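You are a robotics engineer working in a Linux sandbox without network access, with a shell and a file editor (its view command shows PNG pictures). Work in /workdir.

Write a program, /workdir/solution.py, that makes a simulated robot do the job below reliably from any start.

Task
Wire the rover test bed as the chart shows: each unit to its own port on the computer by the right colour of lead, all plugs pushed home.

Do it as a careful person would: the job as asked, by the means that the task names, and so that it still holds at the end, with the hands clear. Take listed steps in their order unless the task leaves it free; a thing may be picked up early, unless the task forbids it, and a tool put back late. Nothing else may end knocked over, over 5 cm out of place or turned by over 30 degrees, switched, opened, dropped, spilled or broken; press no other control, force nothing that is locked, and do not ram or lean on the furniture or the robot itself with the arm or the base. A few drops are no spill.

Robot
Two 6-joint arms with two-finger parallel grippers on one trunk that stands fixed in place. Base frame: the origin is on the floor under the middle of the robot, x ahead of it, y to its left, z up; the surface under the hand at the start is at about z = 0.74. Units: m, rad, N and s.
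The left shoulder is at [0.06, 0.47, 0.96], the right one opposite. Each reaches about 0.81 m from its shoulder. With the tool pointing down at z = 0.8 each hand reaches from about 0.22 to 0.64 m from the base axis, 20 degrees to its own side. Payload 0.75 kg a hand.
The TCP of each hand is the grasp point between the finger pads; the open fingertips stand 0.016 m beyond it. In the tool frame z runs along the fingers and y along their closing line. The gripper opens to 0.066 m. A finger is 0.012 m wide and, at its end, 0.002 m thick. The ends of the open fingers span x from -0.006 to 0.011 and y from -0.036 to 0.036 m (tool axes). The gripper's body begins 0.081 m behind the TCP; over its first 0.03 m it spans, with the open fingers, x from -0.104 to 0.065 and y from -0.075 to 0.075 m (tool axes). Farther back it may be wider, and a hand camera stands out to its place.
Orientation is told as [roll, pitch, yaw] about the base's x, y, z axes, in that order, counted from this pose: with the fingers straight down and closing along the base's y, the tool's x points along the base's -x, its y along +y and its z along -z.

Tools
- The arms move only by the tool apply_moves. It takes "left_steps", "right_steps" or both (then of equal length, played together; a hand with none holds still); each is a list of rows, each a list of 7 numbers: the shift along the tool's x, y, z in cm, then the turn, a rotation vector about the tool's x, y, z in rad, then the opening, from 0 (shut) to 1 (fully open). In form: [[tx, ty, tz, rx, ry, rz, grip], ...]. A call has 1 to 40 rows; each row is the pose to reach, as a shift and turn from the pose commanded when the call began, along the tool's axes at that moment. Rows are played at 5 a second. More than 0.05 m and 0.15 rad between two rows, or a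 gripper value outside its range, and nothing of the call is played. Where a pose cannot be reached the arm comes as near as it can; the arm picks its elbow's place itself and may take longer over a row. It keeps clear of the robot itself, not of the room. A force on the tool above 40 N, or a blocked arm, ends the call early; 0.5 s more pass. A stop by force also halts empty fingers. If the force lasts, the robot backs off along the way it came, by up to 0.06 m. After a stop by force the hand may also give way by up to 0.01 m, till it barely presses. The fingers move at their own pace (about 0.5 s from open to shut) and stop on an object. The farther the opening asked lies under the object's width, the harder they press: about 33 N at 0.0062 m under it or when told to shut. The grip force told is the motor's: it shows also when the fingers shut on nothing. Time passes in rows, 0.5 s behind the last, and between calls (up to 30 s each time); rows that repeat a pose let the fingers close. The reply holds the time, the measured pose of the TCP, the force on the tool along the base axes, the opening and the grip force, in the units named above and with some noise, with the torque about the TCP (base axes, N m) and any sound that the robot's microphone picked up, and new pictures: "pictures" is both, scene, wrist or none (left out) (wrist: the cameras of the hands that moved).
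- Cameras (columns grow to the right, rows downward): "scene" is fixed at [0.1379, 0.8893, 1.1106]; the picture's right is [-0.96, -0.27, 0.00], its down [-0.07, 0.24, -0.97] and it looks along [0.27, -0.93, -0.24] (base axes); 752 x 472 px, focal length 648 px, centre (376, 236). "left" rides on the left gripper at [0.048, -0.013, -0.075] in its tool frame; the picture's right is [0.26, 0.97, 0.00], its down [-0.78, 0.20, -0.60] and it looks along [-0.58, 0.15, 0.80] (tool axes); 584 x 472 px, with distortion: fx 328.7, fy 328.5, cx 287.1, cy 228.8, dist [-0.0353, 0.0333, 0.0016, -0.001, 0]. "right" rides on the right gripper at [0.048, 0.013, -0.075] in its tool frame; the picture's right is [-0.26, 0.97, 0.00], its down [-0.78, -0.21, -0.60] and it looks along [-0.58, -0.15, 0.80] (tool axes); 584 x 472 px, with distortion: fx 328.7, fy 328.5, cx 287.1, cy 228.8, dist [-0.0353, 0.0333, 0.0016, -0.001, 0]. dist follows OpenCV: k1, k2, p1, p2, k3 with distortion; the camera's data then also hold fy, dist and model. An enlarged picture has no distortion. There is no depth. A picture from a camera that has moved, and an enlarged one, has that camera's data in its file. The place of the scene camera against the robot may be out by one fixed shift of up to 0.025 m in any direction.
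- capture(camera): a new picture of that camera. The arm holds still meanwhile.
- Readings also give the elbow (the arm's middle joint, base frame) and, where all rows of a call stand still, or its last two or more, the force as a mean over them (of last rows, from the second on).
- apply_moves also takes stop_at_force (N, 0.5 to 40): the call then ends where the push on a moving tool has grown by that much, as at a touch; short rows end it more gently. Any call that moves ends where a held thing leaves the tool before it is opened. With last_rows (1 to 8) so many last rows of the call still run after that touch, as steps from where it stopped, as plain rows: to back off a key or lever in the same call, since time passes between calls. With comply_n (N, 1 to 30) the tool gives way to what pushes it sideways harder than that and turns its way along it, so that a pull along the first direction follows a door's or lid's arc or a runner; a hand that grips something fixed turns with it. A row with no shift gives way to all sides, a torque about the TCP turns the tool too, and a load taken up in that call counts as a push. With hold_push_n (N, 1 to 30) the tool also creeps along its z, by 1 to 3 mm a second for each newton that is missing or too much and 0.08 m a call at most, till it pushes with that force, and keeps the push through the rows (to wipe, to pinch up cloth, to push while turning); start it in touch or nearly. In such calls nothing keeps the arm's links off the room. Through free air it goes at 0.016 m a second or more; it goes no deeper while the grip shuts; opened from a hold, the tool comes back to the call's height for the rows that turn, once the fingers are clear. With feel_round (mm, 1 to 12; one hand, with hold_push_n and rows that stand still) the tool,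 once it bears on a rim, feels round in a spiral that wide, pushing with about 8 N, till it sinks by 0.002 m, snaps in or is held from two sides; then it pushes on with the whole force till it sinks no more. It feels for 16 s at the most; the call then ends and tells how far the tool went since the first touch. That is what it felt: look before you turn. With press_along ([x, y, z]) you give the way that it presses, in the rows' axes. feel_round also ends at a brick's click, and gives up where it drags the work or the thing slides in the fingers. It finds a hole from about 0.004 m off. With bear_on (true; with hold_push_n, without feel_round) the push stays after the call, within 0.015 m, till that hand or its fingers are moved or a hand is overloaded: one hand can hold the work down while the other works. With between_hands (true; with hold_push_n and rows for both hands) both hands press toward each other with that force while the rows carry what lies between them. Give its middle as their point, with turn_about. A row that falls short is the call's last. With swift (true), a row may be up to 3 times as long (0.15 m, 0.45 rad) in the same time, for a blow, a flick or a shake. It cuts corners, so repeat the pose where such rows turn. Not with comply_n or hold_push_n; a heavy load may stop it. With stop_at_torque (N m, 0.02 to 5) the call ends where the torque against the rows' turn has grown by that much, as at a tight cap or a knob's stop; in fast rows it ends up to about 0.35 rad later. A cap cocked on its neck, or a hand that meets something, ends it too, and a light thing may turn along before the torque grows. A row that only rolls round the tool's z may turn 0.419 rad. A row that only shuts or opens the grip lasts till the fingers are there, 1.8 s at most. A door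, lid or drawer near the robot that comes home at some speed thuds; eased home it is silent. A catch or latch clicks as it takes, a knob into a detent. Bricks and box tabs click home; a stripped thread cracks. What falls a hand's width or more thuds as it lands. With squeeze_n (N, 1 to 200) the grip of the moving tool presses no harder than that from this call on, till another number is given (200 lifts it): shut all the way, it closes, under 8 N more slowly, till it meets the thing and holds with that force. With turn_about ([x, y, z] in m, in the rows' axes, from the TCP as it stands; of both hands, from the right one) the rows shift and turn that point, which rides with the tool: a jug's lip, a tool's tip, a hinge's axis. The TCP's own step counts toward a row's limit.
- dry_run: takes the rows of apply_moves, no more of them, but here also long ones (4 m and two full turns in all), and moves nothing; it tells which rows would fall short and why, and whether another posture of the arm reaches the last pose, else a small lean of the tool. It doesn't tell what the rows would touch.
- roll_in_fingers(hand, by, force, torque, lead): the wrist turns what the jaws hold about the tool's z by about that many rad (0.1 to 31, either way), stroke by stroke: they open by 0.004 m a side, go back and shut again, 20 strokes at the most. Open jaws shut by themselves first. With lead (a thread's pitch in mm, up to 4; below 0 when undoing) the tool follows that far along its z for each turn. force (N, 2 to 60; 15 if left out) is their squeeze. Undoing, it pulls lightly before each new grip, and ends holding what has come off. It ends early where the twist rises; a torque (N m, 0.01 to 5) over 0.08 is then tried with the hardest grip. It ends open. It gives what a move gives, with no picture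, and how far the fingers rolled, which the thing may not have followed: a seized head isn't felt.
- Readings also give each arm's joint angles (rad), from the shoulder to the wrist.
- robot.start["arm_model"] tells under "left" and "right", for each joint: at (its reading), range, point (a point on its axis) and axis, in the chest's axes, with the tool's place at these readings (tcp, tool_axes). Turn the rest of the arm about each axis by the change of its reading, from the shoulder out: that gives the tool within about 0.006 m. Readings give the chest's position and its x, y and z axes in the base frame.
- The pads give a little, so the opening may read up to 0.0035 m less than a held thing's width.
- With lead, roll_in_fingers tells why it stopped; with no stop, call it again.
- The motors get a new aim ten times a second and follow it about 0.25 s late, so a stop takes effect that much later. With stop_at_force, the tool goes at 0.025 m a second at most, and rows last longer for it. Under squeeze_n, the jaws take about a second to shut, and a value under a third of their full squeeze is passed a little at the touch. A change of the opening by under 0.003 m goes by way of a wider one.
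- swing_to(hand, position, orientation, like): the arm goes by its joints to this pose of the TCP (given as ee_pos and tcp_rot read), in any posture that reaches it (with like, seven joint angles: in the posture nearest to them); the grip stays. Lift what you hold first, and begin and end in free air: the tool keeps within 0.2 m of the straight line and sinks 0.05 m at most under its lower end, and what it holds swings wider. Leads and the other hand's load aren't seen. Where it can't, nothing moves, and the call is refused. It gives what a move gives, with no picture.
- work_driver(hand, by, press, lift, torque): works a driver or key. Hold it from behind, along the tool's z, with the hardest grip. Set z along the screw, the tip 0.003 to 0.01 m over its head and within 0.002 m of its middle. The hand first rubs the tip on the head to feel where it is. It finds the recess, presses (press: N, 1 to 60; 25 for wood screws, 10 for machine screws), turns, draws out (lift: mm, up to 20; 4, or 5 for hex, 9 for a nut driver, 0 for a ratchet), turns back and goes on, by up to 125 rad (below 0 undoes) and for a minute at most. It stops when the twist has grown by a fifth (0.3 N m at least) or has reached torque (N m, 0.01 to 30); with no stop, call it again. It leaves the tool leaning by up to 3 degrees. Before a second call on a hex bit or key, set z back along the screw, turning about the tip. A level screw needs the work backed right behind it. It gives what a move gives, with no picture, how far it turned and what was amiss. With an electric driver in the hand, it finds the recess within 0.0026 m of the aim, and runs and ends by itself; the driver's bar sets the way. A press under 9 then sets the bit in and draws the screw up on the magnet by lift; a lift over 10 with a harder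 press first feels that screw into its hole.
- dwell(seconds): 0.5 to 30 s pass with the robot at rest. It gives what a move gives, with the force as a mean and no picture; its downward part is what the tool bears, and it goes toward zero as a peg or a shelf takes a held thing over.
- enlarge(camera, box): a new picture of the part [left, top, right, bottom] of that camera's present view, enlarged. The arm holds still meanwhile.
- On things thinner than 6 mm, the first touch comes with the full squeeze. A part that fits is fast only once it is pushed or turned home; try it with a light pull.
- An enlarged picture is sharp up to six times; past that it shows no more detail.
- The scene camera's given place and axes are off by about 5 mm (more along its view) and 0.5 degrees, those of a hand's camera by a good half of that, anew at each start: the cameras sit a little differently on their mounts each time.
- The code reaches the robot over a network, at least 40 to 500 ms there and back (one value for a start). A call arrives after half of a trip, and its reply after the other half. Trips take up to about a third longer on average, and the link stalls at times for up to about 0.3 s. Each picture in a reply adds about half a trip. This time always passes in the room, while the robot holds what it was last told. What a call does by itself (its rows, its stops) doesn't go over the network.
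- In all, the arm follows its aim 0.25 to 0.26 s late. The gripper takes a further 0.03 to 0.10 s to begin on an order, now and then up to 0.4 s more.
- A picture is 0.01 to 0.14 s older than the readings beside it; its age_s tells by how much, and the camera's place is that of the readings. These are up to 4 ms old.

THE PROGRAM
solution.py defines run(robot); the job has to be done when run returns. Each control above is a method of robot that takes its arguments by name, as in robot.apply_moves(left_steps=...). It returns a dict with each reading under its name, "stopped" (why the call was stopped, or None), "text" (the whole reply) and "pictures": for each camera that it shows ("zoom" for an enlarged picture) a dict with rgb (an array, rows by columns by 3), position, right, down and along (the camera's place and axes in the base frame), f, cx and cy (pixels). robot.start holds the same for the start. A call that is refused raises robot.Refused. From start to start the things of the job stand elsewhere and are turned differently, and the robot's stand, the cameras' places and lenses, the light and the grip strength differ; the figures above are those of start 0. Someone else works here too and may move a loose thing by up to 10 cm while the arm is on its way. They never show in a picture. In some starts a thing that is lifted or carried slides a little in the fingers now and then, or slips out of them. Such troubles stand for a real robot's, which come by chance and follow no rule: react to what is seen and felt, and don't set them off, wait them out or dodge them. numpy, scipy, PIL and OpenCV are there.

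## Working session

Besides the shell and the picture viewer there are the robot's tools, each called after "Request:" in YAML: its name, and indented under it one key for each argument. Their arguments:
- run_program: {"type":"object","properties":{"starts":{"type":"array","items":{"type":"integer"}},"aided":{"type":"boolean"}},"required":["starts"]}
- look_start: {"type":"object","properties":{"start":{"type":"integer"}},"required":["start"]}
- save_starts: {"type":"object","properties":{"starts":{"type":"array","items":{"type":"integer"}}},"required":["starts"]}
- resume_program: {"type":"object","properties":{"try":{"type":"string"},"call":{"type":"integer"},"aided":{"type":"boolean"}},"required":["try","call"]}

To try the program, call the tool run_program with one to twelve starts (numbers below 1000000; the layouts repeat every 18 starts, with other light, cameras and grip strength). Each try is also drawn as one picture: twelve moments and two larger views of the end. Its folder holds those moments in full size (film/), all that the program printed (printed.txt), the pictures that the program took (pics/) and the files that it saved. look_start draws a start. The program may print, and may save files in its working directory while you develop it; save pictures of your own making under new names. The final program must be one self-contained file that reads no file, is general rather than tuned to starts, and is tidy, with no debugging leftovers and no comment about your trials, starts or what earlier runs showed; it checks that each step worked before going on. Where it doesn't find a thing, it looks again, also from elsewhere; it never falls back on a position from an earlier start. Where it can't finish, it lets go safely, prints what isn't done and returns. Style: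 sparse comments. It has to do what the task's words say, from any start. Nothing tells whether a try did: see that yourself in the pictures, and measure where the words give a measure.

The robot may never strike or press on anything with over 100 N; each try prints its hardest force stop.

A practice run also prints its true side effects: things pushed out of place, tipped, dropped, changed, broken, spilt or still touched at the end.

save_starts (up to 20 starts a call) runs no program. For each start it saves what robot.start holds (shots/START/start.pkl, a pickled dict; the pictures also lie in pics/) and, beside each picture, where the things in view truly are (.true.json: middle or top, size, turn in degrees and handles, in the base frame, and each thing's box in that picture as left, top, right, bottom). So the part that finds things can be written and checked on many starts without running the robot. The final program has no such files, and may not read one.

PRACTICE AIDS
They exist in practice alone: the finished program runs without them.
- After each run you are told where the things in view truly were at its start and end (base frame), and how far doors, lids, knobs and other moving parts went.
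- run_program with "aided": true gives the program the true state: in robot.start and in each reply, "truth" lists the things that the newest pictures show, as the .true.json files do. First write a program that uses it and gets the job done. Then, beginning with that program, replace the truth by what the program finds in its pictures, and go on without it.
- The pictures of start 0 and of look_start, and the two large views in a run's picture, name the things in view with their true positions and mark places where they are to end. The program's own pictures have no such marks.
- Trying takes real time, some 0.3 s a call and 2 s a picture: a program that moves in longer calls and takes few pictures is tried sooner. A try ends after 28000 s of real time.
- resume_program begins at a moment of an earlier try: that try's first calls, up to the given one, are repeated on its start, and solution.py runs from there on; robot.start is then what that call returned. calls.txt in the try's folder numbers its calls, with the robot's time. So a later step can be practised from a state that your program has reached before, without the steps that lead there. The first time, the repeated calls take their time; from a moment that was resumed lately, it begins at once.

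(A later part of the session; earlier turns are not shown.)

```bash
cd /workdir/dev; cat c_geo.py c_view.py c_dbg.py c_bed.py c_hand.py
```

```text
import copy
import itertools
from collections import namedtuple

import cv2
import numpy as np
from scipy.spatial import KDTree
from scipy.spatial.transform import Rotation

# Lengths are in mm, angles in rad, poses are 4x4 matrices.
DEG = np.pi / 180
EX, EY, EZ = np.eye(3)


def pose(shift=(0, 0, 0), turn=(0, 0, 0)):
    T = np.eye(4)
    turn = np.asarray(turn, float)
    T[:3, :3] = turn if turn.ndim == 2 else cv2.Rodrigues(turn)[0]
    T[:3, 3] = shift
    return T


def inverse(T):
    return pose(-T[:3, :3].T @ T[:3, 3], T[:3, :3].T)


def apply(T, points):
    return np.asarray(points, float) @ T[:3, :3].T + T[:3, 3]


def rotvec(T):
    return Rotation.from_matrix(T[:3, :3]).as_rotvec()


def offset(T):
    return np.r_[T[:3, 3], rotvec(T)]


def moved(T, by):
    return T @ pose(by[:3], by[3:6])


def unit(v):
    return v / np.maximum(np.linalg.norm(v, axis=-1, keepdims=True), 1e-9)


def wrap(angle):
    return (angle + np.pi) % (2 * np.pi) - np.pi


def heading(T):
    return np.arctan2(T[1, 0], T[0, 0])


def weights(*sigmas):
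    return np.diag(1 / np.array(sigmas, float) ** 2)


def corners(low, high):
    return np.array(list(itertools.product(*zip(low, high))), float)


def box_distance(points, low, high):
    outside = np.maximum(np.subtract(low, points), np.subtract(points, high))
    return np.linalg.norm(outside.clip(0), axis=-1) + outside.max(-1).clip(None, 0)


def excess(tone, colour):
    r, g, b = np.moveaxis(tone, -1, 0)
    if colour == "red":
        return (r - np.maximum(1.5 * g - 0.5 * b, b)).clip(0) / 0.7
    if colour == "yellow":
        return (np.minimum(r, g) - b - 0.5 * np.abs(r - g)).clip(0) / 0.5
    if colour == "green":
        return (g - np.maximum(r, 0.3 * r + 0.7 * b)).clip(0) / 0.45
    return (b - np.maximum(r, 0.3 * r + 0.7 * g)).clip(0) / 0.55


class View:
    """A picture without distortion."""

    def __init__(self, picture):
        self.f = float(picture["f"])
        self.centre = np.array([picture["cx"], picture["cy"]], float)
        rgb = np.ascontiguousarray(picture["rgb"])
        self.size = np.array(rgb.shape[1::-1])
        if picture.get("dist") is not None:
            ideal = np.array([[self.f, 0, self.centre[0]], [0, self.f, self.centre[1]], [0, 0, 1]])
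            real = ideal.copy()
            real[1, 1] = picture.get("fy", self.f)
            maps = cv2.initUndistortRectifyMap(real, np.array(picture["dist"], float), None, ideal,
                                               tuple(self.size.tolist()), cv2.CV_32FC1)
            rgb = cv2.remap(rgb, *maps, cv2.INTER_CUBIC, borderMode=cv2.BORDER_REPLICATE)
        self.rgb = cv2.GaussianBlur(rgb.astype(np.float32), (0, 0), 0.6)
        self.grey = np.log(self.rgb.mean(2) + 15)
        dots = self.rgb[::4, ::4].reshape(-1, 3) + 1
        plain = dots.min(1) * (dots.min(1) > 0.68 * dots.max(1))
        self.white = np.median(dots[plain >= np.quantile(plain, 0.75)], 0)
        self.tone = self.rgb / self.white
        self.free = np.ones_like(self.grey)

    def tint(self, colour):
        """How much of a lead's colour each pixel holds: about 1 on the lead, 0 on grey."""
        return excess(self.tone, colour) / (self.tone.max(2) + 0.06)

    def other_leads(self, colour):
        return [self.tint(other) > 0.45 for other in CHART if other != colour]

    def only(self, colour):
        """The same picture with the other leads masked out."""
        view = copy.copy(self)
        view.free = self.free * (cv2.dilate(np.any(self.other_leads(colour), 0).astype(np.uint8), np.ones((3, 3))) == 0)
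        return view

    def cutout(self, colour):
        """From -1 on a lead to 0 beside it, in step with the light, so that blur leaves its edges in place."""
        amount = excess(self.tone.clip(0) ** 2.2, colour)
        nearby = cv2.blur(cv2.dilate(amount, np.ones((21, 21))), (9, 9))
        return -amount / (nearby + 0.02)

    def project(self, points):
        return points[..., :2] / np.maximum(points[..., 2:], 5.0) * self.f + self.centre

    def rays(self, pixels):
        flat = (np.asarray(pixels, float) - self.centre) / self.f
        return np.concatenate([flat, np.ones_like(flat[..., :1])], -1)

    def inside(self, pixels, margin=3):
        return ((pixels >= margin) & (pixels <= self.size - 1 - margin)).all(-1)

    def shows(self, points):
        pixels = self.project(points)
        return self.inside(pixels) & (sample(self.free, pixels) > 0.5)


def sample(image, pixels):
    flat = np.clip(pixels, -9999, 9999).reshape(-1, 2).astype(np.float32)
    grid = np.pad(flat, ((0, 1024 - len(flat) % 1024), (0, 0))).reshape(-1, 1024, 2)
    values = cv2.remap(image, grid, None, cv2.INTER_LINEAR, borderMode=cv2.BORDER_REPLICATE)
    return values.reshape((-1,) + image.shape[2:])[:len(flat)].reshape(pixels.shape[:-1] + image.shape[2:])


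# An outline has one row per edge point: place, direction of the edge, direction to its brighter side, kind.
STEP, LINE, EITHER = 0, 1, 2


def segment(a, b, bright, kind=STEP, spacing=1.5):
    a, b = np.array(a, float), np.array(b, float)
    n = max(2, int(np.linalg.norm(b - a) / spacing))
    places = a + (np.arange(n)[:, None] + 0.5) / n * (b - a)
    return np.c_[places, np.tile(np.r_[unit(b - a), bright, kind], (n, 1))]


def in_picture(view, T, outline):
    points = apply(T, outline[:, :3])
    plane = np.cross(points, outline[:, 3:6] @ T[:3, :3].T)
    side = np.sign((plane * (outline[:, 6:9] @ T[:3, :3].T)).sum(1, keepdims=True))
    return points, view.project(points), unit(plane[:, :2] * side)


def find_edges(image, pixels, normals, kinds, reach, least):
    """Distance along each normal to the best edge within reach, and that edge's weight."""
    span = int(np.ceil(np.max(reach))) + 3
    steps = np.arange(-span, span + 1)
    across = normals[:, ::-1] * [1, -1]
    grid = pixels[:, None] + steps[:, None] * normals[:, None]
    profile = np.mean([sample(image, grid + k * across[:, None]) for k in (-2, -1, 0, 1, 2)], 0)
    slope = (profile[:, 3:-1] - profile[:, 1:-3]) * 0.6 + (profile[:, 4:] - profile[:, :-4]) * 0.3
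    dip = (profile[:, 4:] + profile[:, :-4]) / 2 - profile[:, 2:-2]
    kinds = kinds[:, None]
    answer = np.where(kinds == STEP, slope, np.where(kinds == LINE, dip, np.abs(slope)))
    steps, mid = steps[3:-3], answer[:, 1:-1]
    peak = (mid >= answer[:, 2:]) & (mid > answer[:, :-2]) & (mid > least)
    near = np.exp(-(steps / np.reshape(reach, (-1, 1))) ** 2)
    best = np.argmax(peak * mid * near, 1)
    row = np.arange(len(best))
    a, b, c = (answer[row, best + k] for k in range(3))
    distance = steps[best] + np.clip(0.5 * (a - c) / np.minimum(a - 2 * b + c, -1e-9), -1, 1)
    return distance, peak[row, best] * np.clip(b / (3 * least), 0, 1)


def edge_jacobian(view, T, outline, points, normals):
    slope = np.c_[normals, -(normals * points[:, :2]).sum(1) / points[:, 2]] * view.f / points[:, 2:]
    slope = slope @ T[:3, :3]
    return np.c_[slope, np.cross(outline[:, :3], slope)]


def box_outline(eye, low, high, radius, spacing, kind=STEP):
    """The straight parts of a rounded box's silhouette, brighter side outward."""
    middle, half = np.add(low, high) / 2, np.subtract(high, low) / 2 - radius
    rows = [np.zeros((0, 10))]
    for k, a, b, way in itertools.product(range(3), (1, -1), (1, -1), (1, -1)):
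        along, u, v = np.roll(np.eye(3), -k, 0) * [[1], [a], [b]]
        core = middle + (u + v) * half
        to_eye = np.array([u, v]) @ (eye - core)
        angle = np.arctan2(to_eye[1], to_eye[0]) + way * np.arccos(radius / max(radius, np.linalg.norm(to_eye)))
        if min(np.cos(angle), np.sin(angle)) >= 0:
            out = u * np.cos(angle) + v * np.sin(angle)
            rim = core + out * radius
            rows.append(segment(rim - along * half, rim + along * half, out, kind, spacing))
    return np.vstack(rows)


def through_box(starts, end, low, high):
    """Which of the straight ways from starts to end pass through the box."""
    way = end - starts
    way = np.where(np.abs(way) < 1e-9, 1e-9, way)
    a, b = (np.array(low) - starts) / way, (np.array(high) - starts) / way
    return np.minimum(a, b).max(-1).clip(0) < np.maximum(a, b).min(-1).clip(None, 1)


class Fit:
    """A model's pose in the camera frame, found by drawing its outline onto the edges of a picture."""

    def __init__(self, view, image, free, outline_from, start, prior, stiffness, reaches, least):
        T = start
        for reach in reaches:
            outline = outline_from(inverse(T)[:3, 3])
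            points, pixels, normals = in_picture(view, T, outline)
            shown = view.inside(pixels) & (points[:, 2] > 30) & (sample(free, pixels) > 0.5)
            self.pose, self.outline, self.matched = T, outline[shown], np.zeros(shown.sum(), bool)
            if shown.sum() < 8:
                break
            points, pixels, normals = points[shown], pixels[shown], normals[shown]
            distance, strength = find_edges(image, pixels, normals, self.outline[:, 9], reach, least)
            J = edge_jacobian(view, T, self.outline, points, normals)
            noise = 0.6 + 0.12 * view.f / points[:, 2]
            pull, step = stiffness @ offset(inverse(T) @ prior), np.zeros(6)
            for scale in (1, 0.6, 0.4, 0.3, 0.25, 0.25):
                w = strength / (1 + ((distance - J @ step) / (scale * reach)) ** 2) / noise ** 2
                self.information = J.T @ (w[:, None] * J)
                step = np.linalg.solve(self.information + stiffness, J.T @ (w * distance) + pull)
            self.matched = (strength > 0) & (np.abs(distance - J @ step) < 0.6 + noise)
            self.pose = T = moved(T, step)
        self.count = int(self.matched.sum())
        self.share = self.count / max(1, len(self.matched))


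def best_shift(view, image, free, outline, starts, span, blur):
    """The pose, among starts shifted across the view by up to span, whose outline lies best on edges."""
    slope = np.dstack(np.gradient(cv2.GaussianBlur(image, (0, 0), blur))[::-1]) * free[..., None]
    slope /= np.linalg.norm(slope, axis=2, keepdims=True) + 0.06 / blur
    slope[[0, -1]] = slope[:, [0, -1]] = 0
    best = -np.inf, starts[0]
    for T in starts:
        points, pixels, normals = in_picture(view, T, outline)
        use = np.flatnonzero(view.inside(pixels, -20) & (points[:, 2] > 30) & (outline[:, 9] != LINE))
        if len(use) < 8:
            continue
        use = use[::1 + len(use) // 250]
        step = blur * np.median(points[use, 2]) / view.f
        n = int(np.ceil(span / step))
        shifts = np.mgrid[-n:n + 1, -n:n + 1, :1].reshape(3, -1).T * step
        answer = (sample(slope, view.project(points[use] + shifts[:, None])) * normals[use]).sum(2)
        score = np.where(outline[use, 9] == EITHER, np.abs(answer), answer).mean(1)
        if score.max() > best[0]:
            best = score.max(), pose(shifts[score.argmax()]) @ T
    return best[1]


import pickle, os
np.set_printoptions(precision=1, suppress=True, linewidth=200)
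COUNT = [0]
U = np.array([1, 1, 1, DEG, DEG, DEG])
LOG = []
def brief(p):
    return f'({p[0,3]:.0f},{p[1,3]:.0f},{heading(p)/DEG:.0f})'
def fmt(a):
    return f"{a:.2f}" if isinstance(a, (float, np.floating)) else str(a)
def trace(*a, view=None, fits=(), data=None):
    tag = ""
    if view is not None:
        COUNT[0] += 1
        tag = f"#{COUNT[0]}"
        os.makedirs("dbg", exist_ok=True)
        im = (255 * (view.rgb[..., ::-1].clip(0) / 255) ** .7).astype("u1").copy()
        im[view.free < .5] //= 2
        for f in fits:
            for x, m in zip(np.clip(view.project(apply(f.pose, f.outline[:, :3])), -999, 9999), f.matched):
                cv2.circle(im, tuple((x * 8).astype(int).tolist()), 8, (255, 255, 0) if m else (255, 0, 255), -1, 16, 3)
        cv2.imwrite(f"dbg/{COUNT[0]:03d}.jpg", im[::-1, ::-1], [1, 88])
        if data is not None:
            pickle.dump(dict(data, poses=[f.pose for f in fits], raw=view.raw, free=np.packbits(view.free > .5)), open(f"dbg/{COUNT[0]:03d}.pkl", "wb"))
    print(tag, *[fmt(x) for x in a], file=open('log.txt', 'a'))
_init = View.__init__
def _new(self, picture):
    _init(self, picture)
    self.raw = dict(picture, rgb=cv2.imencode(".png", np.ascontiguousarray(picture["rgb"]))[1])
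View.__init__ = _new


# Bed frame: origin on the table under the middle of the computer's face, x into the face, y to the left, z up.
Unit = namedtuple("Unit", "y half depth top dark")
Socket = namedtuple("Socket", "colour unit label y shape")
UNITS = {"battery": Unit(295, 44, 90, 74, True), "camera": Unit(180, 44, 90, 74, False),
         "computer": Unit(0, 100, 110, 76, True), "motor": Unit(-180, 44, 90, 74, False),
         "radio": Unit(-295, 44, 90, 74, False)}
SOCKETS = [Socket("red", "battery", "BATTERY", 295, "round"), Socket("red", "computer", "POWER", 23, "round"),
           Socket("blue", "camera", "CAMERA", 180, "square"), Socket("blue", "computer", "CAMERA", 69, "square"),
           Socket("yellow", "computer", "DRIVE", -69, "round"), Socket("yellow", "motor", "MOTOR", -180, "round"),
           Socket("green", "computer", "RADIO", -23, "flat"), Socket("green", "radio", "RADIO", -295, "flat")]
CHART = {left.colour: (left, right) for left, right in zip(SOCKETS[::2], SOCKETS[1::2])}
TABLE, SOCKET_Z = 740.0, 40.0
PLATE = (0, -364, 0), (125, 364, 10)
CASES = [((0, box.y - box.half, 0), (box.depth, box.y + box.half, box.top)) for box in UNITS.values()]
FITTINGS = [((28, -62, 70), (112, 62, 88)),  # heat sink
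            ((47, 172, 70), (63, 188, 130)), ((28, 143, 126), (80, 217, 166)),  # camera mast and head
            ((30, -205, 70), (80, -155, 138)),  # motor
            ((63, -324, 70), (77, -310, 195))]  # aerial
SURROUNDINGS = [((175, -260, 0), (400, 260, 280)), ((-900, -900, -50), (900, 900, 0))]  # chart and table


def rectangle(middle, half_y, half_z, corner, bright, kind, spacing):
    rows = []
    for across, along, a, b in ((EY, EZ, half_y, half_z - corner), (EZ, EY, half_z, half_y - corner)):
        for side in (1, -1):
            edge = middle + across * side * a
            rows.append(segment(edge - along * b, edge + along * b, across * side * bright, kind, spacing))
    return np.vstack(rows)


def socket_outline(socket, spacing):
    middle = np.array([0, socket.y, SOCKET_Z])
    bezel = rectangle(middle, 13.85, 10.85, 1.8, -1, STEP if UNITS[socket.unit].dark else LINE, spacing)
    if socket.shape != "round":
        half = (6.5, 4.5) if socket.shape == "square" else (6.6, 2.8)
        return np.vstack([bezel, rectangle(middle - 0.3 * EX, *half, 0.5, 1, STEP, spacing)])
    angle = np.linspace(0, 2 * np.pi, int(24 / spacing), endpoint=False)
    out = np.c_[0 * angle, np.cos(angle), np.sin(angle)]
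    return np.vstack([bezel, np.c_[middle - 0.3 * EX + 3.2 * out, np.cross(out, EX), out, 0 * angle + STEP]])


def bed_outline(eye, spacing):
    rows = [socket_outline(socket, spacing) for socket in SOCKETS]
    for box in UNITS.values():
        low, high = (0, box.y - box.half, 8), (box.depth, box.y + box.half, box.top)
        rim = box_outline(eye, low, high, 3.2, 3 * spacing, STEP if box.dark else EITHER)
        foot = segment((0, low[1] + 4, 9.2), (0, high[1] - 4, 9.2), -EZ, STEP, 3 * spacing)
        rows += [rim[rim[:, 2] > 13], foot]
    outline = np.vstack(rows)
    boxes = FITTINGS + [(np.add(low, 2), np.subtract(high, 2)) for low, high in CASES]
    hidden = np.any([through_box(outline[:, :3], eye, *box) for box in boxes], 0)
    return outline[~hidden]


def guess_bed(view, camera):
    """Rough poses of the bed in the base frame, from its pattern of dark, light and yellow units."""
    dark = np.clip((0.72 - view.tone.max(2)) / 0.25, 0, 1)
    yellow = np.clip(1.5 * view.tint("yellow"), 0, 1)
    looks = np.dstack([2 * dark - 1, 0.3 - 1.3 * np.maximum(dark, yellow), 3 * yellow - 1]) * view.free[..., None]
    looks = cv2.GaussianBlur(looks, (0, 0), 3)
    looks[[0, -1]] = looks[:, [0, -1]] = 0
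    spots = [(-20, y, 0, 1) for y in range(-360, 361, 30)]
    for name, box in UNITS.items():
        kind = 0 if box.dark else 2 if name == "radio" else 1
        for y in np.linspace(box.y - box.half + 8, box.y + box.half - 8, box.half // 11):
            spots += [(0, y, 18, kind), (0, y, 68, kind), (35, y, box.top, kind), (box.depth - 8, y, box.top, kind)]
    spots = np.array(spots, float)
    places = np.mgrid[400:700:10, -300:301:10, :1].reshape(3, -1).T + TABLE * EZ
    found = []
    for yaw in np.arange(-30, 31, 3) * DEG:
        points = apply(pose(turn=yaw * EZ), spots[:, :3]) + places[:, None]
        values = sample(looks, view.project(apply(inverse(camera), points)))
        score = values[:, np.arange(len(spots)), spots[:, 3].astype(int)].sum(1)
        found.append((score.max(), pose(places[score.argmax()], yaw * EZ)))
    return [bed for _, bed in sorted(found, key=lambda item: -item[0])[:3]]


def socket_share(fit, socket):
    own = np.abs(fit.outline[:, :3] - (0, socket.y, SOCKET_Z)).max(1) < 15
    return fit.matched[own].sum() / max(30, own.sum())


# Tool frame: the corners of a finger, with y counted from its inner face.
TIP_REAR, TIP_FRONT, TIP_OUTER = np.array([(8, -0.13, 15.5), (-1.67, -0.25, 15.18), (8, 1.68, 15.5)])
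FRONT_SLOPE, REAR_SLOPE = np.array([(-0.359, 0.101, -1), (0.203, 0.437, -1)])
FINGER = np.array([TIP_REAR, TIP_FRONT, TIP_OUTER, TIP_FRONT + 66 * FRONT_SLOPE, TIP_OUTER + 42 * REAR_SLOPE,
                   (16.5, 4, -26.5)])
KNUCKLE = np.array([(x, y, z) for x, z in ((18, -24), (25, -36), (25, -56), (-22, -56)) for y in (7, 45)], float)
HOUSING = np.vstack([np.mgrid[-104:65:12j, -75:75:11j, -111:-81:2j].reshape(3, -1).T,
                     np.mgrid[-104:45:7j, -50:50:5j, -200:-140:3j].reshape(3, -1).T,
                     np.mgrid[40:62:2j, -35:35:6j, -70:-69].reshape(3, -1).T])
PINCH = np.array([3.2, 0, 14.0])
FULL_OPENING, PICK_OPENING = 66.0, 29.0
DOWN = np.diag([-1.0, 1, -1])


def on_finger(points, side, width):
    return np.asarray(points) * (1, side, 1) + side * width / 2 * EY


def hand_points(width):
    finger = np.vstack([np.linspace(FINGER[:3], FINGER[[5, 3, 4]], 8).reshape(-1, 3), KNUCKLE])
    return np.vstack([on_finger(finger, 1, width), on_finger(finger, -1, width), HOUSING])


def hand_pose(pinch, yaw, lean):
    """The tool's pose with the fingertips at a point, turned by yaw and pointing forward by lean."""
    return pose(pinch, yaw * EZ) @ pose(turn=-lean * EY) @ pose(turn=DOWN) @ pose(-PINCH)


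def finger_outline(width):
    edges = ((TIP_REAR, TIP_FRONT, (0, -1, 0.3)), (TIP_FRONT, TIP_FRONT + 40 * FRONT_SLOPE, (-0.3, -1, 0)),
             (TIP_OUTER, TIP_OUTER + 25 * REAR_SLOPE, EX))
    rows = []
    for side, (a, b, bright) in itertools.product((1, -1), edges):
        ends = on_finger([a + 0.08 * (b - a), b + 0.08 * (a - b)], side, width)
        rows.append(segment(*ends, on_finger(bright, side, 0), STEP, np.linalg.norm(b - a) / 24))
    return np.vstack(rows)


def cover(view, mask, points, margin):
    """Clears the mask on the hull of the points (camera frame) and about margin mm around it."""
    if points[:, 2].min() > 5:
        hull = cv2.convexHull(np.clip(view.project(points), -9999, 9999).astype(np.int32))
        cv2.fillConvexPoly(mask, hull, 0)
        cv2.polylines(mask, [hull], True, 0, max(1, int(2 * margin * view.f / points[:, 2].max())))
```

```bash
cd /workdir/dev; cat c_arm.py c_loc.py c_plug.py c_lead.py
```

```text
JOINTS = [0, 1, 3, 4, 5, 6]


class Chain:
    """Kinematics of one arm in the base frame."""

    def __init__(self, model, chest):
        points = np.array(model["point"])[JOINTS] * 1000
        upper = points[2] - points[1]
        self.limits = np.array(model["range"])[JOINTS]
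        mirror = -np.sign(model["axis"][0][2])
        self.signs = np.array([mirror, 1, 1, mirror, 1, mirror])
        self.shoulder = points[1] + chest
        self.upper, self.fore = np.linalg.norm(upper), np.linalg.norm(points[4] - points[2])
        self.hand = np.linalg.norm(np.array(model["tcp"]) * 1000 - points[4])
        self.bend = np.arctan2(upper @ np.cross(model["axis"][1], EZ), upper[2]) - model["at"][1]

    def forward(self, q):
        R, place, axes, points = np.eye(3), self.shoulder, [], []
        angles = q * self.signs + (0, self.bend, -self.bend, 0, 0, 0)
        for axis, angle, link in zip((-EZ, EY, EY, -EZ, EY, -EZ), angles, (0, self.upper, self.fore, 0, self.hand, 0)):
            axes.append(R @ axis)
            points.append(place)
            R = R @ cv2.Rodrigues(axis * angle)[0]
            place = place + link * R[:, 2]
        return pose(place, R), np.c_[np.cross(axes, place - points), axes].T * self.signs

    def solve(self, target):
        """The elbow-up postures for a pose, without regard to the joints' limits."""
        x, y, z = apply(target, -self.hand * EZ) - self.shoulder
        cosine = (x * x + y * y + z * z - self.upper ** 2 - self.fore ** 2) / (2 * self.upper * self.fore)
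        waist, elbow = np.arctan2(y, x), np.arccos(np.clip(cosine, -1, 1))
        shoulder = np.arctan2(np.hypot(x, y), z) - np.arctan2(np.sin(elbow), self.upper / self.fore + np.cos(elbow))
        R = pose(turn=-(shoulder + elbow) * EY) @ pose(turn=-waist * EZ) @ target
        wrists = [(-np.arctan2(s * R[1, 2], s * R[0, 2]), s * np.arccos(np.clip(R[2, 2], -1, 1)),
                   -np.arctan2(s * R[2, 1], -s * R[2, 0])) for s in (1, -1)]
        return [self.signs * (-waist, shoulder - self.bend, elbow + self.bend, *wrist) for wrist in wrists]

    def room(self, q):
        """How far a posture is from a joint's limit or from a stretched elbow."""
        left = np.minimum(q - self.limits[:, 0], self.limits[:, 1] - q) * (1, 1, 1, 0.25, 1, 0.25)
        return min(left.min(), (q[2] - self.bend - 0.2) / 3)

    def place(self, position, q):
        """Brings the tool to a position by the first three joints."""
        q = q.copy()
        for _ in range(8):
            T, J = self.forward(q)
            J = J[:3, :3]
            q[:3] += np.linalg.solve(J.T @ J + 100 * np.eye(3), J.T @ (position - T[:3, 3]))
        return q


class Trouble(Exception):
    """A step did not work."""


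class Arm:
    """One arm, moved in the bed frame.

    A Kalman filter holds the bed's pose, the joints' fixed errors and their passing slack. Each joint
    trails its aim by lag + band in the direction of its travel; both are learnt and made up for.
    """

    SLACK = np.array([0.15, 0.15, 0.2, 0.8, 0.5, 0.8]) * DEG
    STIFFNESS = np.array([70, 260, 190, 27, 72, 20]) * 1000.0  # N mm per rad
    STAND = (-300, -700, 0), (182, 700, 833)

    def __init__(self, robot, side):
        self.robot, self.side, self.sign = robot, side, 1 if side == "left" else -1
        self.chain = Chain(robot.start["arm_model"][side], np.array(robot.start["chest position"]) * 1000)
        self.heard = ""
        self.read(robot.start)
        self.aim, self.aim_q = self.chain.forward(self.q)[0], self.q.copy()
        self.opening, self.held, self.obstacles = FULL_OPENING, None, []
        picture = robot.start["pictures"][side]
        self.lens = View(picture)
        axes = Rotation.from_matrix(np.array([picture[key] for key in ("right", "down", "along")]).T).as_matrix()
        self.mount = inverse(self.aim) @ pose(np.array(picture["position"]) * 1000, axes)
        self.bed, self.errors, self.slack = np.eye(4), np.zeros(6), np.zeros(6)
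        self.doubt = np.diag(np.r_[40, 40, 8, 0.004, 0.004, 0.1, np.array([1, 1, 1, 2, 2, 2]) * DEG, self.SLACK] ** 2)
        self.friction = np.c_[np.zeros(6), (0.0055, 0.011, 0.007, 0.0025, 0.002, 0.0045)]
        self.friction_doubt = np.array([np.diag([0.01, 0.2 * band]) ** 2 for band in self.friction[:, 1]])

    def read(self, reply):
        self.reply = reply
        self.heard += str(reply.get("heard", ""))
        self.width = reply[self.side + "_grip_width"] * 1000
        self.force = np.array(reply[self.side + "_contact_force"])
        q = np.array(reply[self.side + "_joint angles"])[JOINTS]
        T, J = self.chain.forward(q)
        turn = Rotation.from_euler("xyz", reply[self.side + "_tcp_rot"]).as_matrix() @ DOWN
        error = np.r_[np.array(reply[self.side + "_ee_pos"]) * 1000 - T[:3, 3], rotvec(turn @ T[:3, :3].T)]
        W = weights(0.1, 0.1, 0.1, 0.002, 0.002, 0.002)
        self.q = q + np.linalg.solve(J.T @ W @ J + np.eye(6) / 0.0007 ** 2, J.T @ W @ error)

    def tool_at(self, q):
        return inverse(self.bed) @ self.chain.forward(q + self.errors + self.slack)[0]

    @property
    def tool(self):
        return self.tool_at(self.q)

    @property
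    def camera(self):
        return self.tool @ self.mount

    def joints_for(self, target, near):
        postures = [q - self.errors - self.slack for q in self.chain.solve(self.bed @ target)]
        return min((q for q in postures if self.chain.room(q) > 0.025), default=None,
                   key=lambda q: np.abs(q - near).sum() + 20 * np.abs(q[[3, 5]]).clip(2.3).sum())

    def clearance(self, tool, width, held=None):
        points = hand_points(width)
        if held is not None:
            points = np.vstack([points, apply(held, corners((-28, -8, -7), (8, 8, 7)))])
        points = apply(tool, points)
        gaps = [box_distance(apply(self.bed, points), *self.STAND).min()]
        if self.obstacles:
            gaps.append(box_distance(points[:, None], *np.swapaxes(self.obstacles, 0, 1)).min())
        return min(gaps)

    def strain(self, tool, width=PICK_OPENING):
        """The cost of working at a pose: 0 where it is easy, infinite where it is barred."""
        q = self.joints_for(tool, np.zeros(6))
        room = -1 if q is None else self.chain.room(q)
        if room < 0.045 or self.clearance(tool, width) < 1:
            return np.inf
        return (max(0, 0.13 - room) / 0.06) ** 2 + (max(0, 0.4 - abs(q[4])) / 0.15) ** 2

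    def bed_jacobian(self):
        T, J = self.chain.forward(self.q + self.errors + self.slack)
        J[:3] += np.cross(J[3:].T, self.bed[:3, 3] - T[:3, 3]).T
        J = -np.kron(np.eye(2), self.bed[:3, :3].T) @ J
        return np.c_[np.eye(6), J, J]

    def expect_bed(self):
        """The bed's pose in the camera frame and how firmly that is known."""
        H = self.bed_jacobian()
        return inverse(self.camera), np.linalg.inv(H @ self.doubt @ H.T + np.diag([0.1] * 3 + [1e-6] * 3))

    def learn_bed(self, fit):
        H = self.bed_jacobian()
        noise = np.linalg.inv(fit.information / 8 + 1e-9 * np.eye(6))
        gain = self.doubt @ H.T @ np.linalg.inv(H @ self.doubt @ H.T + noise)
        bed, errors, slack, step = self.bed, self.errors, self.slack, np.zeros(18)
        for _ in range(3):
            step = gain @ (offset(self.camera @ fit.pose) + H @ step)
            self.bed, self.errors, self.slack = moved(bed, step), errors + step[6:12], slack + step[12:]
        self.doubt -= gain @ H @ self.doubt

    def loosen(self, share):
        keep = np.r_[np.ones(12), 1 - share * np.ones(6)]
        self.slack = self.slack * keep[12:]
        self.doubt = self.doubt * np.outer(keep, keep)
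        self.doubt[12:, 12:] += np.diag((1 - keep[12:] ** 2) * self.SLACK ** 2)

    def learn_friction(self, travel, way, run):
        for j, P in enumerate(self.friction_doubt):
            P[0, 0] += (0.0002 + 0.004 * np.abs(travel)[:3].sum()) ** 2
            h = np.array([1, way[j]])
            miss = self.aim_q[j] - self.q[j] - h @ self.friction[j]
            if way[j] and (run[j] > 0.004 or travel[j] * way[j] > 0.0005 or miss * way[j] > 0):
                gain = P @ h / (h @ P @ h + (0.0015 + 0.02 * min(run[j], 0.1)) ** 2)
                self.friction[j] += gain * np.clip(miss, -0.03, 0.03)
                P -= np.outer(gain, h @ P)
        self.friction[:, 1] = np.clip(self.friction[:, 1], 0, 0.03)

    def play(self, aims):
        """Sends joint aims as rows; tells whether they all ran."""
        before, whole = self.q, True
        for first in range(0, len(aims), 40):
            poses = [self.chain.forward(q)[0] for q in aims[first:first + 40]]
            grip = self.opening / FULL_OPENING
            rows = [(offset(inverse(self.aim) @ T) / (10, 10, 10, 1, 1, 1)).tolist() + [grip] for T in poses]
            try:
                reply = self.robot.apply_moves(**{self.side + "_steps": rows}, pictures="none")
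            except self.robot.Refused as refusal:
                raise Trouble(f"a move was refused ({refusal})") from None
            self.read(reply)
            self.aim = poses[-1]
            if reply["stopped"] or "short by" in reply["text"]:
                trace("STOP", reply["stopped"], [l for l in reply["text"].split("\n") if "short by" in l])
                self.aim, self.friction[:, 0], whole = self.chain.forward(self.q)[0], 0, False
                self.friction_doubt[:, 0, 0] += 0.015 ** 2
                break
        self.aim_q = min(self.chain.solve(self.aim), key=lambda q: np.abs(wrap(q - self.q)).sum())
        self.aim_q = self.q + wrap(self.aim_q - self.q)
        travel = np.abs(self.q - before)
        self.loosen(1 - np.exp(-travel / 0.3 - travel.sum() / 2))
        return whole

    def follow(self, path, touching=False, load=0.0):
        """Runs along joint readings, aiming ahead of each joint by what its friction holds back."""
        lag, band = self.friction.T
        aims, before, way, run = [self.aim_q], self.q, np.zeros(6), np.zeros(6)
        for last, q in zip([before] + path, path):
            now = np.where(np.abs(q - last) > 0.00025, np.sign(q - last), way)
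            way, run = now, np.where(now == way, run, 0) + np.abs(q - last)
            aim = q + lag + way * band + load
            gap = offset(inverse(self.chain.forward(aims[-1])[0]) @ self.chain.forward(aim)[0])
            n = 1 + int(max(np.linalg.norm(gap[:3]) / 45, np.linalg.norm(gap[3:]) / 0.135))
            aims += list(np.linspace(aims[-1], aim, n + 1)[1:])
        if not self.play(aims[1:] + aims[-1:]):
            raise Trouble("the arm was stopped on its way")
        if not touching:
            self.learn_friction(self.q - before, way, run)

    def route(self, targets, pace):
        path, known = [self.q], self.errors + self.slack
        for target in targets:
            start, goal = path[-1], self.joints_for(target, path[-1])
            if goal is None:
                raise Trouble("a pose is out of reach")
            a, b = (self.chain.forward(q + known)[0][:3, 3] for q in (start, goal))
            n = 1 + int(max(np.linalg.norm(b - a) / pace, np.abs(goal - start).max() / 0.12))
            for t in np.arange(1, n + 1) / n:
                path.append(self.chain.place(a + t * (b - a), start + t * (goal - start) + known) - known)
        return path[1:]

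    def go(self, *targets, pace=8.0, touching=False):
        self.follow(self.route(targets, pace), touching)

    def press(self, target, point, force):
        """Aims past a pose in such a way that a point of the tool pushes along the bed's x and not sideways."""
        T, J = self.chain.forward(self.q)
        push = force * self.bed[:3, 0]
        torques = J.T @ np.r_[push, np.cross(T[:3, :3] @ point, push)]
        self.follow(self.route([target], 4), True, torques / self.STIFFNESS)

    def travel(self, target, pace=32.0, lifts=(0, 25, 60, 120)):
        """Goes to a pose by the first of these ways that keeps clear of the bed."""
        ends, load = (self.tool, target), (max(self.width, self.opening), self.held)
        wanted = min(10, *(self.clearance(T, *load) - 1 for T in ends))
        for lift in lifts:
            stops = [pose((-0.4 * lift, 0, lift)) @ T for T in ends if lift and T[2, 3] < 200]
            path = self.route([T for T in stops if self.joints_for(T, self.q) is not None] + [target], pace)
            if all(self.chain.room(q) > 0.01 and self.clearance(self.tool_at(q), *load) >= wanted for q in path):
                return self.follow(path)
        raise Trouble("there is no clear way")

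    def settle(self, target, point, within, tries):
        """Corrects till a point of the tool lies where the target puts it."""
        for _ in range(tries):
            if (np.abs(apply(self.tool, point) - apply(target, point)) < within).all():
                break
            self.go(target, pace=4)

    def set_opening(self, opening):
        self.opening = opening
        self.play([self.aim_q])

    def look(self, at=None, zoom=1.0):
        """A picture of the whole view, or enlarged about a point of the bed frame."""
        if at is None:
            view = View(self.robot.capture(camera=self.side)["pictures"][self.side])
        else:
            half = self.lens.size / zoom / 2
            middle = np.clip(self.lens.project(apply(inverse(self.camera), at)), half, self.lens.size - half)
            box = np.r_[middle - half, middle + half].round().astype(int).tolist()
            view = View(self.robot.enlarge(camera=self.side, box=box)["pictures"]["zoom"])
        return self.mask_fingers(view)

    def shows(self, points, tool):
        return self.mask_fingers(self.lens).shows(apply(inverse(tool @ self.mount), points)).all()

    def mask_fingers(self, view):
        view.free[:] = 1
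        for side, part in itertools.product((1, -1), (FINGER, KNUCKLE)):
            cover(view, view.free, apply(inverse(self.mount), on_finger(part, side, self.width)), 1.0)
        return view


def calibrate_camera(arm):
    """Finds how the camera sits on the hand from the outline of the open fingers."""
    view = arm.look()
    everywhere, outline, told = np.ones_like(view.grey), finger_outline(arm.width), inverse(arm.mount)
    start = best_shift(view, view.grey, everywhere, outline, [pose(d * EZ) @ told for d in (-6, -3, 0, 3, 6)], 8, 2)
    fit = Fit(view, view.grey, everywhere, lambda eye: outline, start, told,
              weights(3, 3, 3, 0.006, 0.006, 0.006), (6, 4, 3, 3), 0.08)
    trace("fingers", arm.side, fit.share, offset(fit.pose @ arm.mount) / U, view=view, fits=[fit])
    if fit.share < 0.9:
        return False
    arm.mount = inverse(fit.pose)
    return True


def first_sight(arm):
    view, camera, best = arm.look(), arm.bed @ arm.camera, None
    for bed in guess_bed(view, camera):
        T = inverse(camera) @ bed
        starts = [pose(depth * EZ, roll * DEG * EZ) @ T for depth in (-12, 0, 12) for roll in (-3, -1.5, 0, 1.5, 3)]
        T = best_shift(view, view.grey, view.free, bed_outline(inverse(T)[:3, 3], 2.5), starts, 18, 2.5)
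        fit = Fit(view, view.grey, view.free, lambda eye: bed_outline(eye, 2), T, T,
                  weights(30, 30, 30, 0.06, 0.06, 0.06), (8, 6, 5, 4, 3, 3), 0.04)
        best = fit if best is None or fit.count > best.count else best
        if best.share > 0.9 and best.count > 200:
            break
    sockets = sum(socket_share(best, socket) > 0.75 for socket in SOCKETS)
    trace("first", arm.side, best.count, best.share, sockets, offset(camera @ best.pose) / U, view=view, fits=[best])
    if best.share < 0.7 or sockets < 2:
        return False
    found = camera @ best.pose
    arm.bed = pose((found[0, 3], found[1, 3], TABLE), heading(found) * EZ)
    arm.learn_bed(best)
    return True


def sight_bed(arm, view, plugs):
    """Fits the bed to a picture, leaving out the plugs, and corrects the arm's pose by it."""
    expected, stiffness = arm.expect_bed()
    eye, free = arm.camera[:3, 3], view.free.copy()
    for colour, plug in plugs:
        hide_plug(view, free, expected @ plug, colour, 0.8)
    points = apply(expected, bed_outline(eye, 2)[:, :3])
    points = points[view.inside(view.project(points)) & (sample(free, view.project(points)) > 0.5)]
    if len(points) < 12:
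        trace("no bed", view=view)
        return None
    scale = view.f / np.median(points[:, 2])
    spacing, fits = float(np.clip(4 / scale, 0.6, 2.5)), []
    for span in (0, 4, 12 + 8 / scale):
        start = expected
        if span:
            starts = [pose(d * span * EZ, r * DEG * EZ) @ expected for d in (-0.5, 0, 0.5) for r in (-1.5, 0, 1.5)]
            start = best_shift(view, view.grey, free, bed_outline(eye, spacing), starts, span,
                               max(1.5, span * scale / 12))
        fits.append(Fit(view, view.grey, free, lambda eye: bed_outline(eye, spacing), start, expected,
                        stiffness / 2, (5 + scale, 4 + scale / 2, 4, 3, 3), 0.035))
        if fits[-1].share > 0.8:
            break
    fit = max(fits, key=lambda fit: fit.count * (1.1 if fit is fits[0] else 1))
    before = arm.tool #D
    good = fit.count >= 35 and fit.share > 0.55
    if good:
        arm.learn_bed(fit)
    trace("  bed", arm.side, len(fits), fit.count, fit.share, (arm.tool - before)[:3, 3], rotvec(arm.tool @ inverse(before)) / DEG, "" if good else "POOR", view=view, fits=[fit])
    return fit if good else None


# Plug frame: origin in the middle of the body's front, x along the metal tip, z up.
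BODY = (-28, -8.5, -7), (0, 8.5, 7)
BOOT = (-40, -3.5, -3.5), (-28, 3.5, 3.5)
TAIL = (-52, -1.8, -3), (-40, 1.8, 1.5)
MIDDLE, REAR = -14 * EX, -40 * EX
TIPS = {"red": (8, 2.8, 2.8), "yellow": (8, 2.8, 2.8), "blue": (11, 6, 4), "green": (7, 6, 2.3)}


def plug_outline(eye, spacing):
    rim = box_outline(eye, *BODY, 2.0, spacing)
    rows = [rim[~through_box(rim[:, :3], eye, (-48, -4.6, -4.6), (-28.6, 4.6, 4.6))]]
    radius = 4.62 + 0.151 * (eye[0] + 28)
    for way in (1, -1):
        angle = np.arctan2(eye[2], eye[1]) + way * np.arccos(np.clip(radius / np.hypot(eye[1], eye[2]), -1, 1))
        out = np.array([0, np.cos(angle), np.sin(angle)])
        side = segment(4.62 * out - 28 * EX, 3.11 * out - 38 * EX, out, STEP, spacing)
        rows.append(side[~through_box(2 * side[:, :3] - eye, eye, *BODY)])
    return np.vstack(rows)


def turned(plug, turn):
    return plug @ pose(MIDDLE, turn) @ pose(-MIDDLE)


def lying(middle, yaw):
    return pose(middle, yaw * EZ) @ pose(-MIDDLE)


def apart(plug, other):
    return np.linalg.norm(apply(plug, MIDDLE) - apply(other, MIDDLE))


def fit_plug(view, image, free, expected, stiffness, span=0.0, turns=((0, 0, 0),)):
    scale, start = view.f / expected[2, 3], expected
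    if span:
        starts = [pose(d * unit(expected[:3, 3])) @ turned(expected, turn) for d in (-4, 0, 4) for turn in turns]
        start = best_shift(view, image, free, plug_outline(inverse(expected)[:3, 3], 1.5), starts, span,
                           max(1.5, span * scale / 14))
    spacing = float(np.clip(4 / scale, 0.6, 1.5))
    return Fit(view, image, free, lambda eye: plug_outline(eye, spacing), start, expected, stiffness,
               (4 + 1.5 * scale, 3 + scale, 3 + scale / 2, 3, 3), 0.12)


def hide_plug(view, free, T, colour, margin):
    length, half_y, half_z = TIPS[colour]
    for box in (BODY, ((0, -half_y, -half_z), (length, half_y, half_z)), ((-50, -4.5, -6), (-28, 4.5, 4.5))):
        cover(view, free, apply(T, corners(*box)), margin)


def overlap(view, mask, T):
    """How well a plug's picture and the mask agree, from 0 to 1."""
    hulls = [view.project(apply(T, corners(*box))) for box in ((np.add(BODY[0], 0.5), np.add(BODY[1], -0.5)), BOOT, TAIL)]
    middle = apply(T, MIDDLE)
    low, high = (np.clip(view.project(middle) + d * view.f / middle[2], 0, view.size).astype(int) for d in (-36, 36))
    window = np.s_[low[1]:high[1], low[0]:high[0]]
    drawn = np.zeros(mask[window].shape, np.uint8)
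    if not drawn.size:
        return 0.0
    for hull in hulls:
        cv2.fillConvexPoly(drawn, cv2.convexHull(((hull - low) * 8).astype(np.int32)), 1, shift=3)
    drawn, free = drawn > 0, view.free[window] > 0.5
    both = (drawn & mask[window] & free).sum()
    return both / (1 + (drawn & free).sum() + 0.5 * (~drawn & mask[window] & free).sum())


def find_plugs(whole, camera, colour):
    """The plugs of a colour that lie on the table, in the bed frame, each with a score."""
    view, tint = whole.only(colour), whole.tint(colour)
    table = np.stack(np.mgrid[-400:120:1.5, -640:640:1.5, 9:10], -1)[:, :, 0]
    pixels = view.project(apply(inverse(camera), table)).astype(np.float32).clip(-99, 9999)
    own, hidden = ((cv2.remap(image, pixels, None, cv2.INTER_LINEAR) > 0.4).astype(np.uint8)
                   for image in (tint * whole.free, whole.free - view.free))
    from_above = own | hidden & cv2.morphologyEx(own, cv2.MORPH_CLOSE, cv2.getStructuringElement(cv2.MORPH_ELLIPSE, (9, 9)))
    from_above &= (table[..., 0] < -4) | (np.abs(table[..., 1]) > 364)
    thick = cv2.distanceTransform(from_above, cv2.DIST_L2, 5) * 1.5 > 6.5
    count, labels, stats, _ = cv2.connectedComponentsWithStats(thick.astype(np.uint8))
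    found, image, mask = [], None, tint > 0.4
    for label in range(1, count):
        middle = table[labels == label].mean(0)
        if stats[label, 4] > 900 or any(through_box(middle, camera[:3, 3], *box) for box in CASES + FITTINGS):
            continue
        image = view.cutout(colour) if image is None else image
        middle += (middle - camera[:3, 3]) * 2 / (camera[2, 3] - 9)
        guesses = [inverse(camera) @ lying(middle, yaw * DEG) @ pose(d * EX)
                   for yaw in range(0, 360, 15) for d in (-6, 1, 8)]
        scores = np.array([overlap(view, mask, T) for T in guesses])
        best = int(scores.argmax())
        reverse = max(np.arange(best + 30, best + 43) % len(guesses), key=scores.item)
        fits = [fit_plug(view, image, view.free, guesses[k], weights(8, 8, 1, 0.05, 0.05, 0.2)) for k in (best, reverse)]
        fit = max(fits, key=lambda fit: overlap(view, mask, fit.pose) + 0.02 * (camera @ fit.pose)[0, 0])
        score = overlap(view, mask, fit.pose)
        shown = whole.shows(apply(fit.pose, corners((-34, -8, -6), (0, 8, 6)))).mean()
        if score > 0.5 and shown > 0.7 and fit.share > 0.45:
            found.append((score * shown, camera @ fit.pose))
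    return found


def refit_plug(whole, camera, plug, colour):
    """The pose of a plug that lies about there, perhaps tilted; None where the picture does not show it."""
    view, image, stiffness = whole.only(colour), whole.cutout(colour), weights(10, 10, 4, 0.15, 0.15, 0.2)
    fits = []
    for span, rolls, turns in ((5, (0,), (0,)), (14, (0, -30, 30, -60, 60, 90), (-18, 0, 18))):
        tilts = [np.array([0, pitch, yaw]) * DEG for pitch in turns for yaw in turns]
        fits += [fit_plug(view, image, view.free, inverse(camera) @ turned(plug, roll * DEG * EX), stiffness, span, tilts)
                 for roll in rolls]
        fit = max(fits, key=lambda fit: fit.share - 0.05 * abs((camera @ fit.pose)[2, 1]) - (fit.count < 30))
        if fit.share > 0.88:
            break
    trace("  near", [round(f.share, 2) for f in fits], fit.count, offset(inverse(plug) @ camera @ fit.pose) / U, offset(camera @ fit.pose) / U, view=view, fits=[fit], data=dict(colour=colour, camera=camera, plug=plug))
    return camera @ fit.pose if fit.share > 0.6 and fit.count >= 30 else None


def cable_points(view, camera, colour):
    """Where a lead covers the table, in the bed frame."""
    pixels = np.argwhere(view.tint(colour) * view.free > 0.4)[:, ::-1]
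    rays = view.rays(pixels) @ camera[:3, :3].T
    rays = rays[rays[:, 2] < -0.2]
    points = camera[:3, 3] + rays * (4 - camera[2, 3]) / rays[:, 2:]
    return np.unique((points[(points[:, 0] < -5) & (np.abs(points[:, 1]) < 600)] / 4).round(), axis=0) * 4


LEAD_LENGTH, TOW_LENGTH, CARRY_Z = 355.0, 265.0, 66.0


def seat(socket, x=0.0):
    return pose((x, socket.y, SOCKET_Z))


def side_of(colour):
    return np.sign(sum(socket.y for socket in CHART[colour]))


def squared(plug, twist=0.0):
    """The plug's pose once level fingers, turned against it by twist, have shut on it."""
    left = unit(np.cross(EZ, plug[:3, 0]))
    return turned(pose(plug[:3, 3], np.c_[plug[:3, 0], left, np.cross(plug[:3, 0], left)]), twist * EZ)


def gripping(plug, lean, place=(-15, 0, 1)):
    return plug @ hand_pose(place, 0, lean)


def opening_for(twist):
    return PICK_OPENING + 26 * abs(twist)


def backed_off(tool, distance=55):
    return tool @ pose(-distance * EZ)


def lifted(plug):
    return pose((CARRY_Z - plug[2, 3]) * EZ) @ plug @ pose(-15 * EX)


def beneath(plug, socket):
    """Whether a plug in the socket would bar the hand from a loose one."""
    x, y, _ = apply(plug, MIDDLE)
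    return x > -72 and abs(y - socket.y) < 45


def depth_in_loop(plug, colour):
    """How far a loose plug lies inside the loop that a lead makes once it is wired."""
    left, right = (apply(seat(socket), REAR)[:2] for socket in CHART[colour])
    reach, t = np.sqrt((LEAD_LENGTH ** 2 - (left - right)[1] ** 2) / 5), np.linspace(0, 1, 30)[:, None]
    loop = left + (3 - 2 * t) * t * t * (right - left) - 4 * t * (1 - t) * (reach, 0)
    loop = np.vstack([left + (200, 0), loop, right + (200, 0)]).astype(np.float32)
    return cv2.pointPolygonTest(loop, apply(plug, MIDDLE)[:2].tolist(), True)


def trapped(plug, colour, wired):
    """Whether the plug would have to be lifted through a wired lead's loop and carried to the other side."""
    return any(side_of(other) != side_of(colour) and depth_in_loop(plug, other) > -12 for other in wired)


def cover_cost(plug, colour, wired):
    """A cost for a loose plug that lies under wired leads or inside their loops."""
    depths = {other: depth_in_loop(plug, other) for other in wired if other != colour}
    return sum((depth > -12) + np.clip(3 - abs(depth) / 14, 0, 2) + 10 * trapped(plug, colour, [other])
               for other, depth in depths.items())


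def towed(plug, point, length):
    """Where a plug comes to lie when its cable, held that far behind it, is carried to a point."""
    way = (point - apply(plug, REAR)) * (1, 1, 0)
    drag = max(0, np.linalg.norm(way) - length)
    turn = 0.8 * wrap(np.arctan2(-way[1], -way[0]) - heading(plug)) * (1 - np.exp(-drag / 30))
    return pose(apply(plug, REAR) + drag * unit(way), (heading(plug) + turn) * EZ) @ pose(-REAR)


def resting_yaw(middle, other, socket):
    """The way that its springy cable turns the plug for a socket when it is laid at that place."""
    x, y, _ = middle - apply(other, MIDDLE)
    splay = np.interp(np.hypot(x, y), (0, 130, 245, 300, 380), (-25, 0, 21, 40, 90))
    return wrap(np.arctan2(y, x) + (splay - 90) * DEG * (1 if socket == CHART[socket.colour][0] else -1))


def along_cable(points, plug):
    """Follows the cable from a plug; gives a pose on it for every 10 mm."""
    tree, place, yaw, poses = KDTree(points[:, :2]), apply(plug, REAR)[:2], heading(plug), []
    turns = np.arange(-30, 31, 5) * DEG
    while len(poses) < 22:
        ways = -np.c_[np.cos(yaw + turns), np.sin(yaw + turns)]
        gaps = tree.query(place + ways[:, None] * np.arange(6, 31, 6)[:, None], 4)[0]
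        misses = gaps.mean(2).clip(None, 10).mean(1) + np.abs(turns) / 2
        if misses.min() > 9.5:
            break
        place, yaw = place + 10 * ways[misses.argmin()], yaw + turns[misses.argmin()]
        poses.append(lying((*place, 4), yaw))
    return poses
```

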